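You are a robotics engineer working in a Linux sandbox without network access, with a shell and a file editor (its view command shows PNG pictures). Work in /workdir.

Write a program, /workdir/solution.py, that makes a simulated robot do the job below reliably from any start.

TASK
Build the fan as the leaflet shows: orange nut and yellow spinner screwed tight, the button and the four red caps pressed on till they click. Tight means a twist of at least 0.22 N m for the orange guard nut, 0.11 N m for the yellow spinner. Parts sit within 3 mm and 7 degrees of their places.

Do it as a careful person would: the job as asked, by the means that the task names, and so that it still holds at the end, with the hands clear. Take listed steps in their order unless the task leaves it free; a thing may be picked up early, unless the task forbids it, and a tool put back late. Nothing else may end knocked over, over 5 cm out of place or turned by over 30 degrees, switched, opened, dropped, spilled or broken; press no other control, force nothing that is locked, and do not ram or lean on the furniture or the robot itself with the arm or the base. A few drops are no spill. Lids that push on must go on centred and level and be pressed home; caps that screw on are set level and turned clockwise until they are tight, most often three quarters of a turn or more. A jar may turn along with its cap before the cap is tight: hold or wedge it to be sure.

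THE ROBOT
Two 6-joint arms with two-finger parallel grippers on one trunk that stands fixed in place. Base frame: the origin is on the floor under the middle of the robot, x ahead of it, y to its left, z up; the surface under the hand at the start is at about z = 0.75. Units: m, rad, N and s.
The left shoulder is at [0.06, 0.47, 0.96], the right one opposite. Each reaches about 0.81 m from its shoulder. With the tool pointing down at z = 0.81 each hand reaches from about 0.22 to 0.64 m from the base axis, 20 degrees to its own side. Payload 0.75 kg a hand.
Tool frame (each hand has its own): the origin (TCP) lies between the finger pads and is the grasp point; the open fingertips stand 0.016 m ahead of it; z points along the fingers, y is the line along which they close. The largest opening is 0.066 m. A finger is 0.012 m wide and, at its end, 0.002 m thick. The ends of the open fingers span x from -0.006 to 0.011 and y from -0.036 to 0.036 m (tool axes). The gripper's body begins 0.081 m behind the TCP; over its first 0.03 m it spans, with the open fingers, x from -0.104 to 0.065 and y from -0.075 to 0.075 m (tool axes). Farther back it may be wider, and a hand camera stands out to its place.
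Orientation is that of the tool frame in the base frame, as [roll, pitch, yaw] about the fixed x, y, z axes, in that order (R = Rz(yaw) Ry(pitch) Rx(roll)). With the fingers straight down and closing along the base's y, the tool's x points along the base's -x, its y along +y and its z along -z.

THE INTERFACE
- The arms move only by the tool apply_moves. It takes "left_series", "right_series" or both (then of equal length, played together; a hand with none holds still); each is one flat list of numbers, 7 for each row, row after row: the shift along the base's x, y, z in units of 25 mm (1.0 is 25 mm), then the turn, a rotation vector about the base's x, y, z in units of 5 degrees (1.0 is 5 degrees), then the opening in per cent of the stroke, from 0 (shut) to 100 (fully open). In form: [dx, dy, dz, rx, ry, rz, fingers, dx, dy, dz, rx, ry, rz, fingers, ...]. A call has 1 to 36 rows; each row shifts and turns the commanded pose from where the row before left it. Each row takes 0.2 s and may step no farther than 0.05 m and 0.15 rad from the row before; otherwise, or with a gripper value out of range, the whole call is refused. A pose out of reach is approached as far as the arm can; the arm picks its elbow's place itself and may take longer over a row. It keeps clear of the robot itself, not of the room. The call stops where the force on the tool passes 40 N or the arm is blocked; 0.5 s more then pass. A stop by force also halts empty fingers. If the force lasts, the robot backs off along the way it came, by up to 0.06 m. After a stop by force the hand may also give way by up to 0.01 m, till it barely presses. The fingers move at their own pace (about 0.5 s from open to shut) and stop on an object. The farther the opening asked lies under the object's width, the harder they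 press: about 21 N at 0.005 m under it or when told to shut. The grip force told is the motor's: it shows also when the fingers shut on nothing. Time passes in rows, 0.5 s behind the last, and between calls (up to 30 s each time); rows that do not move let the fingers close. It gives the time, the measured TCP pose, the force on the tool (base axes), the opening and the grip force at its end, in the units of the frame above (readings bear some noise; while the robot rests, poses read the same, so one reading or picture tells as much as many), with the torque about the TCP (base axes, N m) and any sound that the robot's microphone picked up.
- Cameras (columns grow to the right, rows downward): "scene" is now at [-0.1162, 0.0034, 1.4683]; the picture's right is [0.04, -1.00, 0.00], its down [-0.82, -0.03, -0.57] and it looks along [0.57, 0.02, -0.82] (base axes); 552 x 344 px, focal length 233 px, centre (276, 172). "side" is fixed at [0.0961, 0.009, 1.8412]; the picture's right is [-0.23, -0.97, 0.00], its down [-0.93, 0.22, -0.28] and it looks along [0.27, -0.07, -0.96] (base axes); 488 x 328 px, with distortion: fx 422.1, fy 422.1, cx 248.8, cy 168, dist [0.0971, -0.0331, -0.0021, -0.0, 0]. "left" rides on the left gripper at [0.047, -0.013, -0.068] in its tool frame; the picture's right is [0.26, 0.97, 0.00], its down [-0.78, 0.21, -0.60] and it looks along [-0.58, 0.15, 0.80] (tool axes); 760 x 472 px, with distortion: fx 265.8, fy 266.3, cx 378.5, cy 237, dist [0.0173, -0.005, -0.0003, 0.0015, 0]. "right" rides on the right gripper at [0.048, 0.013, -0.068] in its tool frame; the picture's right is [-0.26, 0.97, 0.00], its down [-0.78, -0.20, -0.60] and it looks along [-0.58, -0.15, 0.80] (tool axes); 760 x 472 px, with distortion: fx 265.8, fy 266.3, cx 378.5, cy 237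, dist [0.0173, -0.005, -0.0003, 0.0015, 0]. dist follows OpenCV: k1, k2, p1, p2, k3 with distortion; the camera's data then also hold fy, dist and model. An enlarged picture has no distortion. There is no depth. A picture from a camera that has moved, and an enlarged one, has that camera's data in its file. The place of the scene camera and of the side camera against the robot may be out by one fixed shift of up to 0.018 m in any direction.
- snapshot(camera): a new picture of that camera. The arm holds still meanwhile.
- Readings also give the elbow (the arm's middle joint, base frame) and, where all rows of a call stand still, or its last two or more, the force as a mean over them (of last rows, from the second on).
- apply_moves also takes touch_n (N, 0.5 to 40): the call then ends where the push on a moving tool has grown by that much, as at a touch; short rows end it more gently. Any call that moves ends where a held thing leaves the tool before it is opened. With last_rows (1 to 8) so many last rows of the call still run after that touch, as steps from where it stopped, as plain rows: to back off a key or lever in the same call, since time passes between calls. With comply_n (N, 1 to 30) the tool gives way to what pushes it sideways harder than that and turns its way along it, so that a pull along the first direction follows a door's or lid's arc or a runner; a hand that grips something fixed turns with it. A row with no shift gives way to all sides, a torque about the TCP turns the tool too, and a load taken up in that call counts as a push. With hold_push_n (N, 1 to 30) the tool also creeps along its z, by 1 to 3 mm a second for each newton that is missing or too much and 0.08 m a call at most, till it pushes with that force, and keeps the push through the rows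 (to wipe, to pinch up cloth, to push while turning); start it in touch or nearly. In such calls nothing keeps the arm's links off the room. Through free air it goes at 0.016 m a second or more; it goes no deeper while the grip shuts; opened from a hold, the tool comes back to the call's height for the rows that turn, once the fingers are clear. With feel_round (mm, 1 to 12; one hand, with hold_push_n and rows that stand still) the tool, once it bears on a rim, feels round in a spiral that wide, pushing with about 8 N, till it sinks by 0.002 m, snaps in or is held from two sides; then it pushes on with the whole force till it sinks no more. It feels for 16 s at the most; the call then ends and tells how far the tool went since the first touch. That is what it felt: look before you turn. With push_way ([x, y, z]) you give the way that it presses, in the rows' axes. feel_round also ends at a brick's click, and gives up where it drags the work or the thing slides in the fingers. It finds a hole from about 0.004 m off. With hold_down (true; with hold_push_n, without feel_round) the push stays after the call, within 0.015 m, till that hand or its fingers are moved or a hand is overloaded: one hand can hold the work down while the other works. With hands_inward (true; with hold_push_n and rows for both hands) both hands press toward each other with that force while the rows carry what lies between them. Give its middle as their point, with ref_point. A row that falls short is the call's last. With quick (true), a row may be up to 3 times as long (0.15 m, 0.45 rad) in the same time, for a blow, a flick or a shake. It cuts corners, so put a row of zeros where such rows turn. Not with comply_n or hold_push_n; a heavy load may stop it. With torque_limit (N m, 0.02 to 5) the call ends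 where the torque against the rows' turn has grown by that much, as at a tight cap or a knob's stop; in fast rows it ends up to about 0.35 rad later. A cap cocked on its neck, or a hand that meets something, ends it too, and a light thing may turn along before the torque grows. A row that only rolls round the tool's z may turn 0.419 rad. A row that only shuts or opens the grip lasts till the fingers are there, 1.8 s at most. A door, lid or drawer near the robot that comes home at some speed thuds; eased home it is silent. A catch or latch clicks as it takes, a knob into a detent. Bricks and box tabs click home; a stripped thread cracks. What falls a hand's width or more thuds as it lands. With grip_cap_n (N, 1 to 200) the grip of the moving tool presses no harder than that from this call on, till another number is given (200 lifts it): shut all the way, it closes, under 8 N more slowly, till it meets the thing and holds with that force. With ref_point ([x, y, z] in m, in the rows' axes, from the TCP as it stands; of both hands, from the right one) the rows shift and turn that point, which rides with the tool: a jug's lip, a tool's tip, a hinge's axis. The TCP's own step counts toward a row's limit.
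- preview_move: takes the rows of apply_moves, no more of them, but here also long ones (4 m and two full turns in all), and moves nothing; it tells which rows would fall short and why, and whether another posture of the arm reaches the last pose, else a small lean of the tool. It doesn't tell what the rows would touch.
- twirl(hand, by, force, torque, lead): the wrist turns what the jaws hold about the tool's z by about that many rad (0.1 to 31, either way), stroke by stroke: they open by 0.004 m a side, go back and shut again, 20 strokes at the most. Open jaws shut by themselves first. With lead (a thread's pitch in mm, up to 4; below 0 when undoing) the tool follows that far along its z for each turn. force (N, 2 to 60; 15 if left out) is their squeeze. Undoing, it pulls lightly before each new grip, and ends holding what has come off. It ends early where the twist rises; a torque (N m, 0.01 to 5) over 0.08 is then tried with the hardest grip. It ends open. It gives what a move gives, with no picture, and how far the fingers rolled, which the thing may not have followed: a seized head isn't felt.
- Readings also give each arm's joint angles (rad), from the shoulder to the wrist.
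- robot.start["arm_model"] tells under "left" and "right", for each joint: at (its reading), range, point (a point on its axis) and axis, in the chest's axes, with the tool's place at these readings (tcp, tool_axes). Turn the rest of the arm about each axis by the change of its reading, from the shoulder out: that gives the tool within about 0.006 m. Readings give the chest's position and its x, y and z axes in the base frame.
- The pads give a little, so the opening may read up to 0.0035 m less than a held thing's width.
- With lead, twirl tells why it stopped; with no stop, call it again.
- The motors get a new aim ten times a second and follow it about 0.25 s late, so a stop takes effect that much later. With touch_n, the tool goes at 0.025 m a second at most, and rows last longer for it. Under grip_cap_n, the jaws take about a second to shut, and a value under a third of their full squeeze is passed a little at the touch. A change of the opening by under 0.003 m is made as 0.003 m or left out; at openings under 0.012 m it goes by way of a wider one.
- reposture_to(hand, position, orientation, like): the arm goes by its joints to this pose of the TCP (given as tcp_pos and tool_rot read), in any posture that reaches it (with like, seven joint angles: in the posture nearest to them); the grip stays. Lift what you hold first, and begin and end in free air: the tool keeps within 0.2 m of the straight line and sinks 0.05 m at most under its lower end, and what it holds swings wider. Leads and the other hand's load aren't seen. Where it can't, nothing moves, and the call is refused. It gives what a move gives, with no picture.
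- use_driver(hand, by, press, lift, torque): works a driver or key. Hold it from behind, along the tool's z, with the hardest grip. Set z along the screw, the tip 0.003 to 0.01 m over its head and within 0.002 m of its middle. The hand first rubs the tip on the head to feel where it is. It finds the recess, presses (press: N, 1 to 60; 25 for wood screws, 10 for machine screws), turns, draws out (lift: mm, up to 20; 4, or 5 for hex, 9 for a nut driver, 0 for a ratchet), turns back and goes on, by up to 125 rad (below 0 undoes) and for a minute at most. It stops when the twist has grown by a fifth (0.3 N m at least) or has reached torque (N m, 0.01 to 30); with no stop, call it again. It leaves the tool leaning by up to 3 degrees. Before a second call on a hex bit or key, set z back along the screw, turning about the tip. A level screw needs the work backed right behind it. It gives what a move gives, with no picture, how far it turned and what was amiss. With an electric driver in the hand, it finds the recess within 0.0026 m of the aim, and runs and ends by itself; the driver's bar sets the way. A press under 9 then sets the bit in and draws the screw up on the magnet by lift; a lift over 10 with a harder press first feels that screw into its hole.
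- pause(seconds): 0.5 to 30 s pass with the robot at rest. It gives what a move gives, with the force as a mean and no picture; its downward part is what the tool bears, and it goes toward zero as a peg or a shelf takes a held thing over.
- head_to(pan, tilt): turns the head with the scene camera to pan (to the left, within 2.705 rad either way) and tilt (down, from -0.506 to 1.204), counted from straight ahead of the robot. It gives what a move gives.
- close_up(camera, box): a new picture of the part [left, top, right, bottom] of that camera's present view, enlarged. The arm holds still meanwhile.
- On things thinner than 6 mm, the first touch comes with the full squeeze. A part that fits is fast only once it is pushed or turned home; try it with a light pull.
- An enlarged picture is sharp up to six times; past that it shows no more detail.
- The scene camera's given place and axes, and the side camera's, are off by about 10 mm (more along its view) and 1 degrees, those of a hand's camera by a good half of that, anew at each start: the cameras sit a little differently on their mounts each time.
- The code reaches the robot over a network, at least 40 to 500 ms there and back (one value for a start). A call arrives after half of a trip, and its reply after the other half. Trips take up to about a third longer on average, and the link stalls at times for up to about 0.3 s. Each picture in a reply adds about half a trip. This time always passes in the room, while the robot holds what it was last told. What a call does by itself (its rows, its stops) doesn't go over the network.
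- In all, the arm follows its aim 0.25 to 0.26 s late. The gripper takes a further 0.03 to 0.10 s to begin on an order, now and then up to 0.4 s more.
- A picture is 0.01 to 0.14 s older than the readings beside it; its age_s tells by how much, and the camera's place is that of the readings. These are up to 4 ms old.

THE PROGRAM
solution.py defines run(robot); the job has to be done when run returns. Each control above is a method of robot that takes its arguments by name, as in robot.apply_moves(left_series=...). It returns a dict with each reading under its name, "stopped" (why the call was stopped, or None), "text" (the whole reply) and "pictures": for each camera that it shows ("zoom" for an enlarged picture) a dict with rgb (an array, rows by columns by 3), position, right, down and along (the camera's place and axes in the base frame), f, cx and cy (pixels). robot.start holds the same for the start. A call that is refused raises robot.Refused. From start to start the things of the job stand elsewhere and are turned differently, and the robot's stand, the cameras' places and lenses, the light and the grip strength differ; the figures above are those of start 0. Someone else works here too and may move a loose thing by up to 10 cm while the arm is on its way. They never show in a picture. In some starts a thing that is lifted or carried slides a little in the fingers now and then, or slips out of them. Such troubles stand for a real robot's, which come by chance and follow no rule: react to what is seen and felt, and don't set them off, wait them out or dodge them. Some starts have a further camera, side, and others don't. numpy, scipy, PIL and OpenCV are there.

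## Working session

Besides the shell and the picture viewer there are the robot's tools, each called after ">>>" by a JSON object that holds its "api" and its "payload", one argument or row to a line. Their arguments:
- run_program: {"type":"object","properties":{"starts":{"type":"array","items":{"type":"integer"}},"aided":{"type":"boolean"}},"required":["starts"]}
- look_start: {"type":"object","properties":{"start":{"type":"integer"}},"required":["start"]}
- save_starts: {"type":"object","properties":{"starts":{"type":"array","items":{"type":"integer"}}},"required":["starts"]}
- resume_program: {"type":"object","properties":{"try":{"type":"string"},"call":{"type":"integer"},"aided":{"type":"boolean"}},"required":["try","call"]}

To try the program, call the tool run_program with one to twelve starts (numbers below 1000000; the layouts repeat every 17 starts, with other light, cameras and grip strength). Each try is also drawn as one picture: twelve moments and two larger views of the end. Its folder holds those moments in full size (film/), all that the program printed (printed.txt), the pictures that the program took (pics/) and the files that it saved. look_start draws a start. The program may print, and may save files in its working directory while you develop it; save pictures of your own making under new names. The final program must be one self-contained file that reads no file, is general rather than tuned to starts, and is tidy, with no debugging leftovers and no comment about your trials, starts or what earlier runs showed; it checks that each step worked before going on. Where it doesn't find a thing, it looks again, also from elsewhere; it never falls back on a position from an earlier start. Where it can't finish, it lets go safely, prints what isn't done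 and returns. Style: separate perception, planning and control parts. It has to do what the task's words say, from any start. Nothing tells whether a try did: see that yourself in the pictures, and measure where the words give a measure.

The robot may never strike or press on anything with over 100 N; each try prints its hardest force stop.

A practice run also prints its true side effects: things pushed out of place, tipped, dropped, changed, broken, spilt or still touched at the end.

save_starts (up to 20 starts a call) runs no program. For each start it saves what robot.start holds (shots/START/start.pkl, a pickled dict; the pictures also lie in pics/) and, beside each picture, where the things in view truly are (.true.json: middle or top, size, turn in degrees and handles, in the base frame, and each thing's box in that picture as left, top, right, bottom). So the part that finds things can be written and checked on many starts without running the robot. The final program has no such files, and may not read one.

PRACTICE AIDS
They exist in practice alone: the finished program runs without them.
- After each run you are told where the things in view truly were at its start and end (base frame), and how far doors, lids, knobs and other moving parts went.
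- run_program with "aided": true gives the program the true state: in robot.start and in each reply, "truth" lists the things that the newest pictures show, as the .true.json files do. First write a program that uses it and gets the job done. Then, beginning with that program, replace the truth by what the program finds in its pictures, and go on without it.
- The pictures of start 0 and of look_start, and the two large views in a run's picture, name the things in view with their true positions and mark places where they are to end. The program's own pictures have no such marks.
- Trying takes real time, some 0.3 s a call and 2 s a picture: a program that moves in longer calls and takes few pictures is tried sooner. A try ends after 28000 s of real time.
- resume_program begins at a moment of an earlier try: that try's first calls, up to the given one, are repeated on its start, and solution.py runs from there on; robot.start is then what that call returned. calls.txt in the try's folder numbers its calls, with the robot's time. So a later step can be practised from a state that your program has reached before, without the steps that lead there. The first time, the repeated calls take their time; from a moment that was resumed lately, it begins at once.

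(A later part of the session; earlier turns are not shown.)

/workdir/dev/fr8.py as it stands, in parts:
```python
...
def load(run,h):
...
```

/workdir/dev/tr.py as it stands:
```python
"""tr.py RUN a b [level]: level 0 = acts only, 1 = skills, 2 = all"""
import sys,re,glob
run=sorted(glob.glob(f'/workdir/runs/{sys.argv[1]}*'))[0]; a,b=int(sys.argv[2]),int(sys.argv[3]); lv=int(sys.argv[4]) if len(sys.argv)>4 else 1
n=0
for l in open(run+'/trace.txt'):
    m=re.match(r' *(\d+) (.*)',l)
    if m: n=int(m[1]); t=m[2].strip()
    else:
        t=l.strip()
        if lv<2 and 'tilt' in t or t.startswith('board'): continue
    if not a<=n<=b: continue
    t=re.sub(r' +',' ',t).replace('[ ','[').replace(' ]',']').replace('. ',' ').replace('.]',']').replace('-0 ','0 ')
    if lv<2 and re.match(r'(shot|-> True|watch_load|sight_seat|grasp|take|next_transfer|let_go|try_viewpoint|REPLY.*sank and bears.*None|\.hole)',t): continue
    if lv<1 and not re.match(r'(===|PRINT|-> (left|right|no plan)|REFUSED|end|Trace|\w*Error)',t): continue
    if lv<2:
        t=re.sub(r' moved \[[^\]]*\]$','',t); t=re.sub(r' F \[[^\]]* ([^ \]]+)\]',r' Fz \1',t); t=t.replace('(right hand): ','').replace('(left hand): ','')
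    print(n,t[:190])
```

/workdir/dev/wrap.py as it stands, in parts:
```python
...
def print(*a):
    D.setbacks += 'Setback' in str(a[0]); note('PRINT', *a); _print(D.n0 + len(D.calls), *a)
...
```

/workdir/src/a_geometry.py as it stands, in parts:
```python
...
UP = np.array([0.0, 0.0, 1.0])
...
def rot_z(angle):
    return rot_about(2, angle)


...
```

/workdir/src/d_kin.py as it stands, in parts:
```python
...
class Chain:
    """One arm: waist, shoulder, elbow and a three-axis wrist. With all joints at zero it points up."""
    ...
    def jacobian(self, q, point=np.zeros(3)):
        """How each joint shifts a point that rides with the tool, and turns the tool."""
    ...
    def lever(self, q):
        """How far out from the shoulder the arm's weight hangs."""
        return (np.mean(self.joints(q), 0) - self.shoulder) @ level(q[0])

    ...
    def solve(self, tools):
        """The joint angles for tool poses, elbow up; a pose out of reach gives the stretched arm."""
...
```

```bash
cd /workdir; cat > dev/drift2.py <<'E'
exec(open('/workdir/dev/rep.py').read())
np.set_printoptions(precision=2,suppress=True,linewidth=200)
X=[];Y=[];S=[];T=[]
for d in sorted(glob.glob('/workdir/runs/059*'))+sorted(glob.glob('/workdir/runs/058*')):
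    L=pickle.load(open(d+'/log.pkl','rb')); C=L['calls']; st=L['states'][0]['start']; ch={s:Chain(st,s) for s in('left','right')}
    def tq(p,side):
        c=ch[side]; q=c.signs*np.array(p[side+'_joint angles'])[Chain.MOVING]; J=c.jacobian(q,-c.hand*UP)
        return q,c.jacobian(q),-J.T@np.r_[p[side+'_ft_force'],p[side+'_torque']]
    for s in L['shots']:
        s=s['state']
        for side,a in s['arms'].items():
            if a['aim_known']:
                q,J,t=tq(s['readings'],side); c=ch[side]
                S.append(np.r_[(c.solve(a['aim'])-q)*1e3,t,c.lever(q),a['lead']*1e3,a['sag']*1e3])
    for i,(n,k,r) in enumerate(C):
        if 'feel_round' in k:
            side='left' if 'left_series' in k else 'right'
            p=next(c[2] for c in C[:i][::-1] if side+'_tcp_pos' in c[2])
            m=re.findall(r'first touch: (\[.*\])',r['text'])
            if not m: continue
            dr=(np.array(r[side+'_tcp_pos'])-p[side+'_tcp_pos'])*1e3-np.array(eval(m[0]))*1e3
            q,J,t=tq(p,side); u=np.linalg.solve(J,[0,0,-1,0,0,0]); dr=rot_z(-q[0])@dr
            X.append(np.r_[t,p[side+'_tcp_pos'][2],k['hold_push_n']]);Y.append(dr); T.append(u)
S=np.array(S);X=np.array(X);Y=np.array(Y);T=np.array(T)
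print(len(S))
for j in range(6):
    A=np.c_[S[:,6+j],S[:,12],np.ones(len(S))]; ok=np.abs(S[:,j])<100; b=np.linalg.lstsq(A[ok],S[ok,j],rcond=None)[0]
    print(j,'mrad/Nm, lever, const',b,'res',np.std((S[:,j]-A@b)[ok]),'tau pct',np.percentile(S[:,6+j],[2,16,50,84,98]),'corr lead',np.corrcoef(S[:,6+j],S[:,13+j])[0,1])
for name,ok in (('caps',X[:,7]==10),('button',X[:,7]==14),('other',X[:,7]==4)):
  ok=ok&(Y[:,2]<-1.5); print(name,ok.sum())
  for cols in ([2],[2,4],[1,2,4]):
    A=np.c_[X[:,cols],np.ones(len(X))][ok]; b=np.linalg.lstsq(A,Y[ok,0],rcond=None)[0]; print(cols,b,'rms %.2f'%np.sqrt((Y[ok,0]**2).mean()),'res %.2f'%np.std(Y[ok,0]-A@b))
  A=np.c_[X[:,[0,3,5]],np.ones(len(X))][ok]; b=np.linalg.lstsq(A,Y[ok,1],rcond=None)[0]; print('tang',b,'rms %.2f'%np.sqrt((Y[ok,1]**2).mean()),'res %.2f'%np.std(Y[ok,1]-A@b))
E
python dev/drift2.py 2>&1 | cut -c1-200
```

```text
3936
0 mrad/Nm, lever, const [8.81 0.22 0.01] res 4.169445977380077 tau pct [-0.54 -0.22  0.    0.23  0.56] corr lead 0.47151615516048345
1 mrad/Nm, lever, const [  6.8  -42.61  -2.68] res 3.8603788565415855 tau pct [-3.01 -1.98 -0.27  1.11  1.77] corr lead 0.8696118651827263
2 mrad/Nm, lever, const [ 7.   -4.1  -7.84] res 5.900143224518343 tau pct [-1.48 -1.08  0.01  0.67  1.1 ] corr lead 0.7573022254524997
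3 mrad/Nm, lever, const [ 9.57 -0.73  0.24] res 2.965709474828562 tau pct [-0.1  -0.04 -0.    0.04  0.1 ] corr lead 0.2766683399963734
4 mrad/Nm, lever, const [15.38  1.22 -1.  ] res 4.665460396854323 tau pct [-0.15 -0.09  0.    0.09  0.14] corr lead 0.5169540437286824
5 mrad/Nm, lever, const [51.26  3.16 -1.14] res 4.711990365749671 tau pct [-0.14 -0.09 -0.01  0.08  0.13] corr lead 0.735968095552945
caps 48
[2] [-1.48  1.78] rms 1.60 res 0.71
[2, 4] [-1.46  0.25  1.79] rms 1.60 res 0.71
[1, 2, 4] [ 0.2  -1.52 -1.03  1.62] rms 1.60 res 0.68
tang [ 0.12 -0.52  1.44  0.05] rms 0.61 res 0.60
button 14
[2] [-0.42  1.18] rms 1.55 res 0.72
[2, 4] [-0.19  2.62  1.27] rms 1.55 res 0.68
[1, 2, 4] [ 0.15 -0.15  2.66  1.04] rms 1.55 res 0.68
tang [ 0.56 -0.67 -2.3  -0.08] rms 0.56 res 0.50
other 46
[2] [-1.36  1.27] rms 1.28 res 0.52
[2, 4] [-1.41 -0.43  1.26] rms 1.28 res 0.52
[1, 2, 4] [ 0.1  -1.46 -1.09  1.2 ] rms 1.28 res 0.50
tang [ 0.11 -0.17  0.97  0.16] rms 0.60 res 0.57
```

```bash
cd /workdir; python dev/tr.py 059_start0 800 830 1 | cut -c1-220; echo; python dev/tr.py 059_start8 215 270 1 | cut -c1-220; echo;  python dev/tr.py 059_start11 125 175 1 | cut -c1-220
```

```text
805 creep left 3.5 miss [1.1 -0.5 -3.5] turn [-0.6 -0.4 -1] Fz 15
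806 push 10 0.4 {'feel_round': 4.0} moved [-5.5 5.1 1.1 -1.4 0.9 -0.9] Fz 16.1 ['[-0.0056, 0.0051, 0.0013]']
809  0.46/122 cap [308.9 -141 913.7] tilt 1.2 yaw -119.4 err [1.1 3.1 2.6] tilt 75
809  0.44/126 cap [307.4 -139.7 914] tilt 8.5 yaw -115.1 err [0.6 3.6 2.9] tilt 75
809 -> held [2.3 2.7 16.6] [34.6 -4.3 -45.5] o 14.7
809 ->
809  0.79/30 group [363.3 -59.9 851.5] tilt 0.2 yaw -163.8
809 -> False
811 PRINT Setback: the right arm stopped: out of reach.
811 recover
813 PRINT Setback: the right arm stopped: out of reach.
813 recover
815 PRINT Setback: the right arm stopped: out of reach.
815 recover
817 PRINT Setback: the right arm stopped: out of reach.
817 recover
819 PRINT Setback: the right arm stopped: out of reach.
819 recover
821 PRINT Setback: the right arm stopped: out of reach.
821 recover
823 PRINT Setback: the right arm stopped: out of reach.
823 recover
825 PRINT Setback: the right arm stopped: out of reach.
825 recover
827 PRINT Setback: the right arm stopped: out of reach.
827 recover
829 PRINT Setback: the right arm stopped: out of reach.
829 recover

215 creep left 0.4 miss [0.4 0.6 -0.4] turn [0.2 0.3 0] Fz 2.9
216 push 2 {} moved [0.3 0.6 -5.6 0.1 -0.1 -0] Fz 7.1 []
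222 .s 0.85/522 nut [617.1 -193.8 755] tilt 0.4 yaw -0.0 err [9.1 -1.8 -1.9] tilt 0
222  0.85/520 nut [617.2 -193.8 754.8] tilt 0.5 yaw 0.9 err [9.3 -1.8 -2.1] tilt 0
222 === act 6 cpu 80 wall 651
222 -> left foot [595.7 9.6 755.6] tilt 0.7 yaw 179.9 err [10.7 -3.2 -1.3] tilt 0 tilt 38 cost 3.6 to [468 -85.5 757]
222 drag left foot [595.7 9.6 755.6] tilt 0.7 yaw 179.9 err [10.7 -3.2 -1.3] tilt 0 tilt 38 cost 3.6 to [468 -85.5 757]
225  0.75/125 foot [595.4 9.6 755.9] tilt 0.6 yaw -179.1 err [10.1 -3.8 -1.1] tilt 0
231 creep left 0.1 miss [0.1 0.2 -0.1] turn [0 0.1 0.2] Fz 0.2
232 shut 26.4
242 REPLY 2 the force on the tool passed its limit at 40 N (the readings are from after the stop); None
242 PRINT Setback: the left arm stopped: stopped in row 2 the force on the tool passed its limit at 40 N (the readings are from after the stop); the commanded pose is now the measured one.
242 recover
246 === act 7 cpu 83 wall 683
246 survey
251  0.78/541 rear guard [607.2 360.9 758.5] tilt 0.2 yaw 86.6 err [8.2 -1.2 0.9] tilt 0 yaw 86.0
251  0.95/667 propeller [479.2 163.8 757.2] tilt 0.3 yaw -1.8 err [9.2 -1.2 0.2] tilt 0
251  0.50/322 front guard [644.5 -345.8 756.3] tilt 4.2 yaw 18.0 err [8.5 -1.5 -0.7] tilt 4 yaw 18.0
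251  1.00/53 cap [417.3 -265.3 757.3] tilt 0.8 yaw 0.0 err [8.2 -1.4 0.3] tilt 0
251  0.95/72 cap [409 -231.7 757.4] tilt 0.2 yaw -0.1 err [8 -1.7 0.4] tilt 0
251  0.95/41 cap [471.8 -384.8 757.4] tilt 0.5 yaw 0.0 err [7.8 -0.8 0.4] tilt 0
251  0.00/0 cap [552.1 -236.5 757.6] tilt 0.3 yaw -0.6 err [87.1 -25.5 0.6] tilt 0
251  0.90/55 spinner [475.4 -315.8 757.1] tilt 0.4 yaw -30.3 err [8.3 -1.7 -0.4] tilt 0
251  0.91/177 nut [617.8 -194.6 755.2] tilt 0.9 yaw 0.1 err [9.9 -2.6 -1.7] tilt 0
251  0.89/351 foot [546 -27.7 756.8] tilt 0.3 yaw 168.9 err [9.5 -3.3 -0.1] tilt 0
251 .s 1.00/74 cap [473.6 -213.1 757.2] tilt 0.3 yaw -0.0 err [8.6 -2.2 0.2] tilt 0
251 -> None
251 -> right cap [473.6 -213.1 757.2] tilt 0.3 yaw -0.0 err [8.6 -2.2 0.2] tilt 0 tilt 0 cost 0.8 to [515 -250 757] (6s)
254 .s 1.00/250 cap [473.9 -212.4 757.7] tilt 0.3 yaw -0.0 err [8.9 -1.4 0.7] tilt 0
262 creep left -2.4 miss [1.9 1.6 2.4] turn [0.5 -0.5 0.1] Fz 3.3
263 shut 15.0
267  0.89/239 cap [473.7 -212.9 801.8] tilt 2.4 yaw 0.7 err [9 -0.8 -1.3] tilt 0
267 -> held [0.5 -0.1 21.9] [-1.6 -0.3 -57.3] o 15.0
267 set_down [515 -250 757] [3.1 1.8 23]
270  0.88/238 cap [517.9 -249.7 791.9] tilt 2.3 yaw -0.1 err [9.3 -1.6 -2.1] tilt 1
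270 -> held [0.3 -0.1 22.2] [-2.1 -0.4 -57.3] o 15.0

127  0.68/121 foot [521.8 -10.7 756.9] tilt 0.5 yaw 88.6 err [-5.1 0.5 -0] tilt 0
136 creep left -0.9 miss [-0.3 1.1 0.5] turn [0.1 0 0.3] Fz 2.4
137 shut 26.6
150 REPLY 2 the force on the tool passed its limit at 40 N (the readings are from after the stop); None
150 PRINT Setback: the left arm stopped: stopped in row 2 the force on the tool passed its limit at 40 N (the readings are from after the stop); the commanded pose is now the measured one.
150 recover
154 === act 3 cpu 105 wall 719
154 survey
159  0.83/869 rear guard [496.5 310.5 756.9] tilt 0.1 yaw -0.0 err [-3.5 0.5 -0.7] tilt 0 yaw -90.0
159  0.96/693 propeller [366.1 165.4 756.9] tilt 0.1 yaw 88.0 err [-3.9 0.4 -0.1] tilt 0
159  0.51/342 front guard [548.4 -360.6 755.6] tilt 3.4 yaw 24.1 err [-4.7 0 -0.5] tilt 4 yaw 114.0
159  0.85/175 nut [512.8 -181.4 756.9] tilt 0.8 yaw -0.0 err [-4.1 -0.4 -0.1] tilt 0
159  0.99/74 cap [300 -223 757.1] tilt 0.6 yaw -0.1 err [-5 -0.1 0.1] tilt 0
159  1.00/45 cap [295.8 -315.9 757.2] tilt 0.3 yaw 0.0 err [-5.2 0 0.2] tilt 0
159  1.00/71 cap [390 -236.1 757.2] tilt 0.5 yaw -0.0 err [-5 -0.1 0.2] tilt 0
159  0.68/63 button [276.3 -171.3 750.5] tilt 0.2 yaw 0.0 err [-4.7 -0.3 -4] tilt 28
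159  1.00/69 cap [462 -244.3 757.9] tilt 0.5 yaw -16.0 err [-6 -0.3 0.9] tilt 0
159  0.97/60 spinner [380.6 -326.2 757.1] tilt 0.0 yaw -46.7 err [-4.4 -0.2 -0.4] tilt 0
159  0.91/420 foot [433.2 -46.7 756.3] tilt 0.3 yaw 85.7 err [-5 -0.4 -0.7] tilt 0
159 .s 0.64/65 button [266 -169.7 761.3] tilt 90.7 yaw -150.5 err [-6.6 -0.1 -1.8] tilt 28
159 -> None
162 .s 0.63/181 button [286.1 -172.6 754.3] tilt 37.2 yaw 3.8 err [0 -0.9 -1.9] tilt 28
162  0.57/173 button [273.8 -169.6 766.1] tilt 115.4 yaw 170.5 err [-0.1 -1.3 -0.6] tilt 28
162 === act 4 cpu 109 wall 747
162 -> right foot [433.2 -46.7 756.3] tilt 0.3 yaw 85.7 err [-5 -0.4 -0.7] tilt 0 tilt 8 cost 0.1 to [353 -75.5 757] (4s)
162 drag right foot [433.2 -46.7 756.3] tilt 0.3 yaw 85.7 err [-5 -0.4 -0.7] tilt 0 tilt 8 cost 0.1 to [353 -75.5 757]
164  0.92/185 foot [432.3 -46.9 757.4] tilt 0.2 yaw 85.8 err [-5.8 -0.7 0.4] tilt 0
172 creep left -2.8 miss [0.7 -0.3 2.8] turn [0.6 -0.3 -0.3] Fz -0.5
173 shut 26.6
```

```bash
cd /workdir; cat dev/calls.py; python dev/calls.py 059_start8 226 246; python dev/calls.py 059_start11 134 153;  python dev/calls.py 059_start0 220 232
```

```text
"""calls.py RUN a b : readings of the moving arm"""
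exec(open('/workdir/dev/rep.py').read())
np.set_printoptions(precision=1,suppress=True,linewidth=200)
r=Run(sys.argv[1]); a,b=int(sys.argv[2]),int(sys.argv[3]); j=load_job(Rb,[d for d in r.L['states'] if d['call']<=a or d is r.L['states'][0]][-1])
for c in range(a,b+1):
    n,k,rep=r.L['calls'][c-r.n0-1]
    side=next((s for s in ('left','right') if s+'_series' in k),None)
    if not side: print(c,n); continue
    j.link.readings=rep; arm=j.arms[side]; t=arm.tool; rows=np.array(k[side+'_series']).reshape(-1,7)
    print(c,side[0],len(rows),'d',rows[:,:3].sum(0)*25,'p',t[:3,3]*1e3,'z',t[:2,2]/DEG,'q6 %.2f o %.1f g %.0f'%(arm.angles[5],arm.opening*1e3,arm.reading('finger_force')),'F',np.array(arm.reading('ft_force')),'tw %.2f'%arm.twist,{a:b for a,b in k.items() if 'series' not in a and a!='push_way'} or '',rep.get('heard') or '',(rep['stopped'] or '')[28:60])
226 l 3 d [ 16.7   2.8 -11.8] p [572.4  23.2 904.7] z [ 30.6 -16.7] q6 -0.36 o 41.0 g 0 F [-11.   11.5   0.4] tw -0.06   
227 l 4 d [ 10.9  -9.5 -19. ] p [584.1  14.3 885.6] z [ 30.9 -16.4] q6 -0.36 o 41.0 g 0 F [-13.2  13.3   0.7] tw -0.01   
228 l 1 d [ 2.1 -1.  -3.2] p [585.8  12.4 882.5] z [ 30.8 -16.5] q6 -0.36 o 41.0 g 0 F [-13.5  13.9   0. ] tw 0.05   
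229 l 1 d [ 2.4 -0.6 -3.2] p [588.4  12.5 880.1] z [ 30.9 -16.6] q6 -0.35 o 41.0 g 0 F [-9.9 10.   1.7] tw 0.09   
230 l 1 d [ 1.3 -0.9 -2.4] p [589.3  11.1 876.7] z [ 30.8 -16.7] q6 -0.34 o 41.0 g 0 F [-13.5  13.7   0.4] tw 0.08   
231 l 1 d [ 1.  -0.2 -0.8] p [590.5  10.8 876.2] z [ 30.8 -16.8] q6 -0.34 o 41.0 g 0 F [-14.6  13.9   0.2] tw -0.01   
232 l 2 d [0. 0. 0.] p [590.6  10.8 876.2] z [ 30.7 -16.8] q6 -0.34 o 26.4 g 33 F [-13.1  12.2   0.5] tw 0.10   
233 l 1 d [0. 0. 7.] p [590.4  12.  876.1] z [ 30.5 -16.5] q6 -0.34 o 26.4 g 33 F [-14.1  14.   -3.7] tw 0.09   
234 l 1 d [0. 0. 7.] p [590.8  13.8 876.3] z [ 30.1 -16.3] q6 -0.33 o 26.4 g 34 F [-10.    8.6  -5.3] tw 0.11   
235 l 1 d [0. 0. 7.] p [589.8  16.2 878.1] z [ 29.4 -15.7] q6 -0.32 o 26.4 g 33 F [-17.7  17.8  -7.7] tw 0.04   
236 l 1 d [0. 0. 7.] p [589.3  16.5 880.1] z [ 29.1 -15.5] q6 -0.31 o 26.4 g 33 F [-16.9  16.4  -9.4] tw -0.03   
237 l 1 d [0. 0. 7.] p [589.2  16.6 883.7] z [ 29.  -15.3] q6 -0.31 o 26.4 g 33 F [-14.9  14.4  -8.6] tw 0.01   
238 l 2 d [ -9.1 -13.5  -3.4] p [592.5  11.6 879.7] z [ 30.8 -17.6] q6 -0.30 o 26.4 g 33 F [ 20.4 -17.2  -7.1] tw -0.08   
239 l 3 d [-20.5 -14.4   0.6] p [573.5  -1.7 877. ] z [ 29.4 -19.4] q6 -0.26 o 26.4 g 33 F [ 17.1 -15.4  -9.7] tw -0.16   
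240 l 2 d [-14.4 -10.3   3.5] p [557.  -13.5 875.9] z [ 27.4 -21.5] q6 -0.19 o 26.4 g 33 F [ 17.1 -17.5 -10.7] tw -0.11   
241 l 2 d [-8.3 -6.1  4.7] p [551.6 -18.1 877.2] z [ 26.6 -23.1] q6 -0.12 o 26.4 g 33 F [ 26.4 -25.2 -11.3] tw -0.21   
242 l 2 d [-13.4  -9.1   3.5] p [542.2 -24.1 875.8] z [ 25.4 -23.7] q6 -0.08 o 26.4 g 33 F [ 4.  -4.   0.2] tw -0.04   : the force on the tool passed i
243 reposture_to
244 l 2 d [0. 0. 0.] p [542.3 -23.9 875.8] z [ 25.5 -23.7] q6 -0.08 o 34.3 g 0 F [ 6.2 -7.6 -0.3] tw 0.00   
245 l 6 d [-11.    6.9  23.4] p [534.2 -15.6 890.8] z [ 25.5 -23.4] q6 -0.09 o 34.3 g 0 F [ 12.8 -14.3  -1.3] tw -0.09   
246 l 5 d [-16.1  15.7  25.7] p [517.6  -1.4 918.4] z [ 25.6 -23.4] q6 -0.10 o 34.3 g 0 F [ 11.9 -12.6  -1.3] tw -0.05   
134 l 1 d [1.1 1.  0. ] p [517.5 -10.8 878.7] z [ 18.8 -19.7] q6 0.01 o 41.0 g 0 F [-13.4  13.    0.6] tw 0.08   
135 l 1 d [ 1.   1.  -1.4] p [518.2 -10.8 878. ] z [ 18.8 -19.8] q6 0.01 o 41.0 g 0 F [-10.5   8.5   0.9] tw 0.05   
136 l 1 d [ 0.3  1.3 -0.4] p [519.2  -9.9 876.6] z [ 18.8 -19.6] q6 0.01 o 41.0 g 0 F [ 1.2 -1.4  2.4] tw -0.02   
137 l 2 d [0. 0. 0.] p [520.4  -9.3 876.3] z [ 19.1 -19.5] q6 0.01 o 26.6 g 29 F [ 8.7 -9.8  6. ] tw -0.14   
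138 l 1 d [0. 0. 7.] p [520.1  -9.1 876.4] z [ 19.1 -19.5] q6 0.01 o 26.6 g 29 F [ 5.  -5.7 -1.5] tw -0.16   
139 l 1 d [0. 0. 7.] p [517.8  -9.4 877. ] z [ 18.7 -19.2] q6 0.01 o 26.6 g 29 F [ 0.4 -0.6 -5.8] tw -0.28   
140 l 1 d [0. 0. 7.] p [514.5  -6.5 877. ] z [ 17.7 -18.3] q6 0.01 o 26.6 g 29 F [-10.3   9.9  -9.2] tw -0.04   
141 l 1 d [0. 0. 7.] p [514.   -5.  880.2] z [ 17.4 -17.9] q6 0.00 o 26.6 g 29 F [-12.4  12.4 -10.5] tw -0.06   
142 l 1 d [0. 0. 7.] p [514.3  -5.2 886.3] z [ 17.3 -17.8] q6 0.00 o 26.6 g 29 F [-11.8  12.9 -11.1] tw -0.07   
143 l 2 d [-6.9 -9.  -5.9] p [517.   -7.  876.8] z [ 19.1 -18.8] q6 -0.02 o 26.6 g 29 F [ 17.5 -15.8  -4.8] tw -0.04   
144 l 3 d [-21.8 -11.7   3.5] p [499.4 -15.4 877.9] z [ 19.8 -19.3] q6 -0.05 o 26.6 g 29 F [ 17.7 -17.6  -7.4] tw -0.10   
145 l 3 d [-17.9  -8.7   2.5] p [479.6 -26.9 877.1] z [ 18.8 -19.4] q6 -0.08 o 26.6 g 29 F [ 15.3 -17.  -10.7] tw -0.25   
146 l 2 d [-11.1  -2.2   3.2] p [468.6 -29.7 877.8] z [ 19.  -19.3] q6 -0.11 o 26.6 g 29 F [ 19.7 -22.2  -9.9] tw -0.28   
147 l 2 d [-13.1  -4.3   2.6] p [458.7 -30.7 878.1] z [ 19.4 -19.1] q6 -0.16 o 26.6 g 29 F [ 22.3 -23.8 -11.6] tw -0.21   
148 l 2 d [-16.2  -8.2   2.3] p [443.9 -38.5 877.6] z [ 19.  -19.2] q6 -0.19 o 26.6 g 29 F [ 20.4 -25.3 -12.3] tw -0.32   
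149 l 2 d [-14.3  -5.3   2.8] p [432.9 -43.  877.8] z [ 19.  -19.1] q6 -0.22 o 26.6 g 29 F [ 23.3 -29.2 -13.3] tw -0.08   
150 l 2 d [-16.3  -5.7   2.6] p [428.3 -43.8 877.9] z [ 18.9 -19. ] q6 -0.23 o 26.6 g 29 F [-8.1 10.7 -1.9] tw -0.01   : the force on the tool passed i
151 reposture_to
152 l 2 d [0. 0. 0.] p [427.9 -43.2 877.4] z [ 18.8 -18.8] q6 -0.23 o 34.6 g 0 F [-3.4  4.1 -0.6] tw 0.02   
153 l 4 d [-9.6  6.6 23.7] p [422.  -36.5 895.3] z [ 19.  -18.7] q6 -0.23 o 34.6 g 0 F [  9.3 -13.5  -2.3] tw -0.04   
220 r 1 d [ 2.5  1.4 -3.1] p [550.3 -16.  880.8] z [21.3 16.3] q6 0.13 o 41.6 g 0 F [-14.2 -13.6  -0.7] tw -0.11   
221 r 1 d [ 0.6  0.8 -2.3] p [551.2 -15.3 877.5] z [21.2 16.2] q6 0.13 o 41.6 g 0 F [-15.1 -13.7  -0.6] tw -0.04   
222 r 2 d [0. 0. 0.] p [550.7 -14.  877.4] z [21.2 16.4] q6 0.13 o 26.6 g 21 F [-2.8 -0.4  2.4] tw -0.03   
223 r 1 d [0. 0. 7.] p [550.5 -14.4 877.8] z [21.  16.3] q6 0.13 o 26.6 g 21 F [-12.5 -10.2  -4.5] tw -0.12   
224 r 1 d [0. 0. 7.] p [548.7 -15.7 880.2] z [20.3 15.9] q6 0.12 o 26.6 g 21 F [-16.2 -14.2  -7.3] tw -0.12   
225 r 1 d [0. 0. 7.] p [547.7 -16.6 881.8] z [19.7 15.4] q6 0.12 o 26.6 g 21 F [-19.1 -17.8  -9.3] tw -0.10   
226 r 2 d [-10.   -1.5  -0.4] p [547.3 -18.7 881.7] z [21.9 16.6] q6 0.15 o 26.2 g 21 F [19.  18.  -3.5] tw -0.01   
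227 r 3 d [-22.6  -3.3  -0.3] p [528.2 -28.6 878.1] z [21.4 15.6] q6 0.18 o 26.2 g 21 F [18.6 15.9 -6.4] tw 0.02   
228 r 2 d [-16.4   2.6   3.4] p [512.1 -28.4 877.8] z [20.9 15.8] q6 0.18 o 26.2 g 21 F [17.4 14.8 -7.6] tw 0.06   
229 r 2 d [-13.3  -1.5   3.8] p [495.8 -28.  879.2] z [21. 16.] q6 0.21 o 26.2 g 21 F [15.4 15.  -8.8] tw 0.17   
230 r 2 d [-9.9 -5.9  2.4] p [492.4 -32.2 898.3] z [22.3 17.7] q6 0.23 o 5.6 g 22 F [ 2.2  2.9 -0.4] tw -0.03   ): the held thing left the tool;
231 reposture_to
232 r 2 d [0. 0. 0.] p [492.6 -32.  898.3] z [22.3 17.8] q6 0.23 o 13.6 g 0 F [5.6 6.6 0.5] tw -0.02   
```

```bash
cd /workdir; python dev/tr.py 059_start5 300 400 1 | cut -c1-200 | grep -v "^[0-9]*  [01]\.[0-9]*/.* \(cap\|propeller\|spinner\|front guard\) "; echo; python dev/tr.py 059_start8 803 850 1 | cut -c1-200; echo;  python dev/tr.py 059_start10 721 776 1 | cut -c1-200
```

```text
305 === act 8 cpu 130 wall 960
305 height_on_seat rear guard
306  0.52/75 foot [463.8 -101.7 756.3] tilt 1.0 yaw -158.1 err [4 -4.8 -1.1] tilt 1
306  0.83/289 rear guard [461.7 -101.8 850.7] tilt 1.1 yaw -158.0 err [2.2 -4 -0.9] tilt 1 yaw -68.0
306 -> -0.0006
306 === act 9 cpu 130 wall 962
306 -> right nut [648.1 -220.6 756.4] tilt 0.2 yaw -46.0 err [2.1 -6.6 -0.6] tilt 0 tilt 22 cost 0.7 step 2
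310 .s 0.86/523 nut [647.3 -220.7 756.2] tilt 0.3 yaw -0.0 err [1.3 -6.7 -0.7] tilt 0
310  0.85/523 nut [647.5 -220.7 756] tilt 0.4 yaw -47.7 err [1.5 -6.7 -1] tilt 0
320 creep left -3.0 miss [1 -0.9 3.4] turn [-0.3 0.5 -0.2] Fz 1.8
321 shut 46.9
325  0.68/364 nut [642.1 -221.8 798.5] tilt 0.8 yaw -45.2 err [0 -6.7 0.6] tilt 1
325  0.68/364 nut [642 -221.8 798.6] tilt 0.8 yaw -45.6 err [-0.1 -6.7 0.6] tilt 1
325 -> held [5.7 0.1 16.5] [-20.5 0.4 -53.5] o 46.9
325 bring_home nut
328  0.72/386 nut [461.6 -101.2 948.5] tilt 0.6 yaw -42.8 err [0.5 -5.2 0.6] tilt 1
328  0.73/394 nut [461.6 -101.2 948.5] tilt 0.7 yaw -42.8 err [0.6 -5.2 0.5] tilt 1
328 -> held [6.5 0.2 16.2] [-21.2 1 -53.2] o 46.9
328 ->
328  0.95/665 rear guard [461.2 -102.6 851.6] tilt 0.9 yaw -158.4 err [2.8 -4.7 0] tilt 1 yaw -68.0
328 PRINT Setback: the nut cannot be brought to its seat as it lies in the hand.
328 recover
331 === act 10 cpu 133 wall 993
331 put_back
331 set_down [630 -220 757] [-0.3 -1.3 22.9]
334  0.68/367 nut [631.1 -221.7 800] tilt 1.4 yaw -44.8 err [0.9 -6.7 1] tilt 0
334  0.68/364 nut [631.1 -221.7 800] tilt 1.5 yaw -42.7 err [0.9 -6.7 1] tilt 0
334 -> held [5.8 0.1 16.5] [-20.5 0.5 -53.5] o 46.9
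340 creep left -0.1 miss [0 0.9 0.1] turn [0 0.2 0] Fz 2.5
341 push 2 {} moved [1.1 0.3 -2.9 0.1 -0.3 -0] Fz 5.9 []
347 .s 0.86/526 nut [632.3 -220.2 756.1] tilt 0.2 yaw -0.0 err [1.3 -6.2 -0.9] tilt 0
347  0.86/523 nut [632.5 -220.1 755.9] tilt 0.3 yaw -45.1 err [1.5 -6.1 -1] tilt 0
347 === act 11 cpu 136 wall 1012
347 survey
352  0.69/86 nut [632.8 -220.7 757] tilt 1.2 yaw -44.7 err [1.9 -6.6 0] tilt 0
352  0.89/867 rear guard [461 -102.5 852.4] tilt 0.9 yaw -158.2 err [1.6 -4.7 0.8] tilt 1 yaw -68.0
354 .s 0.95/61 nut [632.5 -220.4 756.9] tilt 0.1 yaw 0.0 err [1.5 -6.4 -0.1] tilt 0
354 -> None
354 -> right nut [632.5 -220.4 756.9] tilt 0.1 yaw 0.0 err [1.5 -6.4 -0.1] tilt 0 tilt 15 cost 0.3 step 2
357 .s 0.83/533 nut [632.3 -220.3 756.3] tilt 0.2 yaw 0.0 err [1.3 -6.3 -0.6] tilt 0
357  0.82/524 nut [632.2 -220.4 756.4] tilt 0.4 yaw 1.2 err [1.3 -6.3 -0.5] tilt 0
367 creep left -3.0 miss [1 -1 3.2] turn [-0.3 0.3 -0.3] Fz 1.4
368 shut 46.9
372  0.69/397 nut [626.5 -223.7 798.8] tilt 0.5 yaw -0.3 err [0.4 -6.7 1.8] tilt 1
372  0.69/397 nut [626.3 -223.7 798.9] tilt 0.4 yaw -0.2 err [0.3 -6.7 1.9] tilt 1
372 -> held [5.2 0.2 15.7] [-13.5 0.4 -55.7] o 46.9
372 bring_home nut
375  0.67/387 nut [461.5 -99.4 949.3] tilt 1.5 yaw -3.4 err [2.3 -4.5 1.4] tilt 1
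375  0.67/393 nut [461.6 -99.4 949.2] tilt 1.6 yaw -2.9 err [2.4 -4.5 1.3] tilt 1
375 -> held [4.9 0.1 16.1] [-13.1 0.4 -55.8] o 46.9
375 ->
375  0.98/600 rear guard [461.6 -102.5 851.6] tilt 0.9 yaw -158.4 err [2.2 -4.6 0] tilt 1 yaw -68.0
375  0.98/598 rear guard [461.6 -102.5 851.6] tilt 1.0 yaw -158.3 err [2.1 -4.6 0] tilt 1 yaw -68.0
376 insert nut [0 0 0]
384 creep left -2.6 miss [0.4 0.9 2.6] turn [0.2 -0.2 0] Fz 0.5
386  0.66/347 nut [460.7 -103.6 877.9] tilt 1.8 yaw -3.8 err [1.9 -4.5 -0.1] tilt 1
386  0.66/347 nut [460.7 -103.6 877.9] tilt 1.7 yaw -3.6 err [1.9 -4.5 -0.1] tilt 1
386 -> held [5.3 0.1 16.8] [-15.4 0 -55.2] o 46.9
386 ->
386  0.94/415 rear guard [461.4 -102.6 851.6] tilt 0.8 yaw -158.3 err [2 -4.7 -0] tilt 1 yaw -68.0
396 creep left 0.3 miss [0.5 -0.4 -0.3] turn [-0.8 0.7 -0.1] Fz 2.7
397 push 4.0 0.4 {'feel_round': 4.0} moved [0.1 -0.4 -10.7 -0.1 -0.1 0.1] Fz -0.2 ['[-0.0002, -0.0004, -0.007]']
400  0.92/446 nut [460.3 -103.4 860.6] tilt 0.4 yaw -3.3 err [2.3 -4.3 -0.4] tilt 1
400 -> held [5.4 0 17] [-16.7 0.3 -54.8] o 46.9
400 ->
400  0.90/308 rear guard [461.1 -102.4 851.5] tilt 0.7 yaw -158.4 err [2.8 -4.4 -0.1] tilt 1 yaw -68.0

803 REPLY 2 it sank and bears again, or is held from two sides; snap
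803 push 10 0.4 {'feel_round': 4.0} moved [0.7 -0.1 -10.5 0.3 -0.5 0.3] Fz 0 ['[-0.0003, -0.0005, -0.0008]']
807 === act 25 cpu 117 wall 1319
807 height_on_seat cap
809  0.83/211 group [472.2 -90.7 852.2] tilt 0.5 yaw 144.9
809  0.98/291 cap [489.3 -188.4 900.9] tilt 0.5 yaw -80.9 err [9.2 -1.5 1.9] tilt 0
809 -> 0.0026
809 === act 26 cpu 118 wall 1321
809 plan_station
809 -> [471.4 -91 757.2]
809 PRINT Setback: no way is found to fit the cap.
809 recover
809 === act 27 cpu 124 wall 1329
809 survey
814  0.92/70 cap [409.1 -231.3 757.3] tilt 0.5 yaw -0.0 err [8.1 -1.3 0.3] tilt 0
814  1.00/73 cap [513.9 -250.6 757.5] tilt 1.0 yaw 0.2 err [7.9 -1.8 0.5] tilt 0
814  0.51/367 group [471.9 -91.5 851.9] tilt 0.2 yaw 145.0
814  0.52/369 group [471.9 -91.4 852] tilt 0.3 yaw 145.0
814 -> None
814 -> right cap [514 -251 757.6] tilt 0.2 yaw 0.2 err [8 -2 0.6] tilt 0 tilt -22 cost 3.2 step 8
817 .s 0.95/223 cap [513.9 -250.9 758.3] tilt 0.1 yaw -0.0 err [7.9 -1.9 1.3] tilt 0
823 creep left 0.1 miss [0.5 0.7 -0] turn [-0.1 -0.2 0.1] Fz 3
824 shut 14.6
828  0.92/240 cap [511.2 -250.8 802.8] tilt 0.8 yaw -0.5 err [8.3 -0.7 0.8] tilt 0
828 -> held [-0.3 0.2 22.6] [21.8 0.2 -53] o 14.6
828 bring_home cap
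832  0.90/192 cap [561.8 -79.4 937.3] tilt 1.9 yaw -108.8 err [9.7 -0.1 -3.7] tilt 0
832 -> held [-2.1 -0.2 26.9] [21.4 -2.1 -53.1] o 14.6
832 ->
832  0.71/87 group [472.9 -89.6 852.6] tilt 0.4 yaw 144.7
833 insert cap [0 0 0]
839 creep left -2.0 miss [0.1 -0.1 2] turn [-0.3 -0.1 0.1] Fz 4.1
841  0.92/221 cap [569.9 -72.3 916.9] tilt 0.3 yaw -105.4 err [8.9 -0.3 -4.1] tilt 3
841 -> held [-2.3 -0.2 27.3] [21.1 -2.7 -53.2] o 14.6
841 ->
841  0.76/78 group [472.9 -89.9 852.3] tilt 0.2 yaw 144.8
841  0.77/79 group [472.9 -89.8 852.3] tilt 0.2 yaw 144.8
843 creep left -1.2 miss [0.6 0.6 1.2] turn [0.2 0 0.1] Fz 2.6
844 REPLY 2 it sank and bears again, or is held from two sides; snap
844 push 10 0.4 {'feel_round': 4.0} moved [0.7 0.5 -13.6 0.6 -0.9 0] Fz -0.3 ['[-0.0005, -0.0003, -0.0008]']
848 === act 28 cpu 127 wall 1368
848 height_on_seat cap
850  0.73/222 group [472.8 -89.9 851.9] tilt 0.5 yaw 144.8
850  0.98/289 cap [570.1 -73.5 900.1] tilt 0.7 yaw 8.6 err [9 -1.6 1.1] tilt 0
850 -> 0.0017
850 === act 29 cpu 127 wall 1370
850 -> right cap [408.9 -231.9 757.2] tilt 0.0 yaw 0.0 err [7.9 -1.9 0.2] tilt 0 tilt -22 cost 3.7 step 9

721 REPLY 2 it sank and bears again, or is held from two sides; snap
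721 push 10 0.4 {'feel_round': 4.0} moved [0.6 -0.3 -5.9 0.2 -0.4 -0] Fz 1.3 ['[0.0001, -0.0006, -0.0008]']
725 === act 23 cpu 204 wall 1565
725 height_on_seat cap
727  0.51/178 group [416.1 -37.8 853.3] tilt 1.2 yaw 158.8
727  0.99/298 cap [455.8 -128.2 900.8] tilt 0.9 yaw -66.3 err [-1.3 -0.2 1.8] tilt 1
727 -> -0.0007
727 === act 24 cpu 204 wall 1567
727 plan_station
727 -> [417 -39.7 758.4]
727 PRINT Setback: no way is found to fit the cap.
727 recover
727 === act 25 cpu 210 wall 1573
727 survey
732  1.00/41 cap [365.2 -183.6 757.3] tilt 0.3 yaw -0.0 err [-0.8 0.4 0.3] tilt 0
732  1.00/40 cap [417.3 -181.4 757.4] tilt 0.1 yaw 0.0 err [-0.7 0.6 0.4] tilt 0
732  0.48/403 group [415.3 -36.5 852.8] tilt 0.7 yaw 158.7
732  0.47/391 group [414.7 -36.7 853.7] tilt 1.0 yaw 158.8
732 -> None
732 plan_station
732 -> [414.8 -37.5 757.9]
732 PRINT Setback: no way is found to fit the cap.
732 recover
732 === act 26 cpu 217 wall 1583
732 survey
736  1.00/41 cap [365.2 -183.6 757.3] tilt 0.4 yaw -0.0 err [-0.8 0.4 0.3] tilt 0
736  1.00/40 cap [417.3 -181.4 757.5] tilt 0.1 yaw 0.0 err [-0.7 0.6 0.5] tilt 0
736  0.46/397 group [415 -36.2 852.1] tilt 0.5 yaw 158.9
736  0.45/392 group [415.2 -36.2 852] tilt 0.7 yaw 158.9
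736 -> None
736 -> right cap [364.8 -183.7 757.1] tilt 0.1 yaw -0.0 err [-1.2 0.3 0.1] tilt 0 tilt -22 cost 3.6 step 8
739 .s 0.93/218 cap [366.2 -182.7 759] tilt 0.6 yaw -0.0 err [0.1 1.3 2] tilt 0
745 creep left 0.3 miss [-0.7 -0.6 -0.4] turn [0 -0.3 0] Fz 3.4
746 shut 14.6
750  0.94/250 cap [369.3 -180.9 805.5] tilt 0.5 yaw -0.2 err [-0.8 2.2 2.5] tilt 0
750 -> held [-1.5 0.1 22.1] [21.8 0.5 -53] o 14.6
750 bring_home cap
755  0.88/196 cap [500.7 -2.5 938.7] tilt 2.8 yaw -74.5 err [-0.7 1.7 -2.3] tilt 1
755 -> held [-3.1 -0.2 25.7] [21 -1.3 -53.3] o 14.6
755 ->
755  0.70/76 group [416.9 -36.4 853.2] tilt 1.3 yaw 158.7
755  0.67/72 group [417 -36.3 853.2] tilt 1.4 yaw 158.7
756 insert cap [0 0 0]
760 creep left -0.4 miss [-0.2 0.7 0.4] turn [0.7 -0.9 -0.1] Fz 1
762  0.90/229 cap [507.8 3.1 921.2] tilt 1.6 yaw -77.4 err [-1.4 2.3 -1.8] tilt 1
762 -> held [-3.1 -0.2 25.6] [20.7 -1.6 -53.4] o 14.6
762 ->
762  0.64/53 group [416.2 -35.6 853] tilt 0.9 yaw 158.9
773 creep left -5.3 miss [-1.6 2.2 5.3] turn [0.7 0.4 0.2] Fz 0.3
774 REPLY 2 it sank and bears again, or is held from two sides; snap
774 push 10 0.4 {'feel_round': 4.0} moved [-1.7 3.1 -9.6 2.6 -2.5 0.7] Fz 4.5 ['[-0.0028, 0.0017, -0.0087]']
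```

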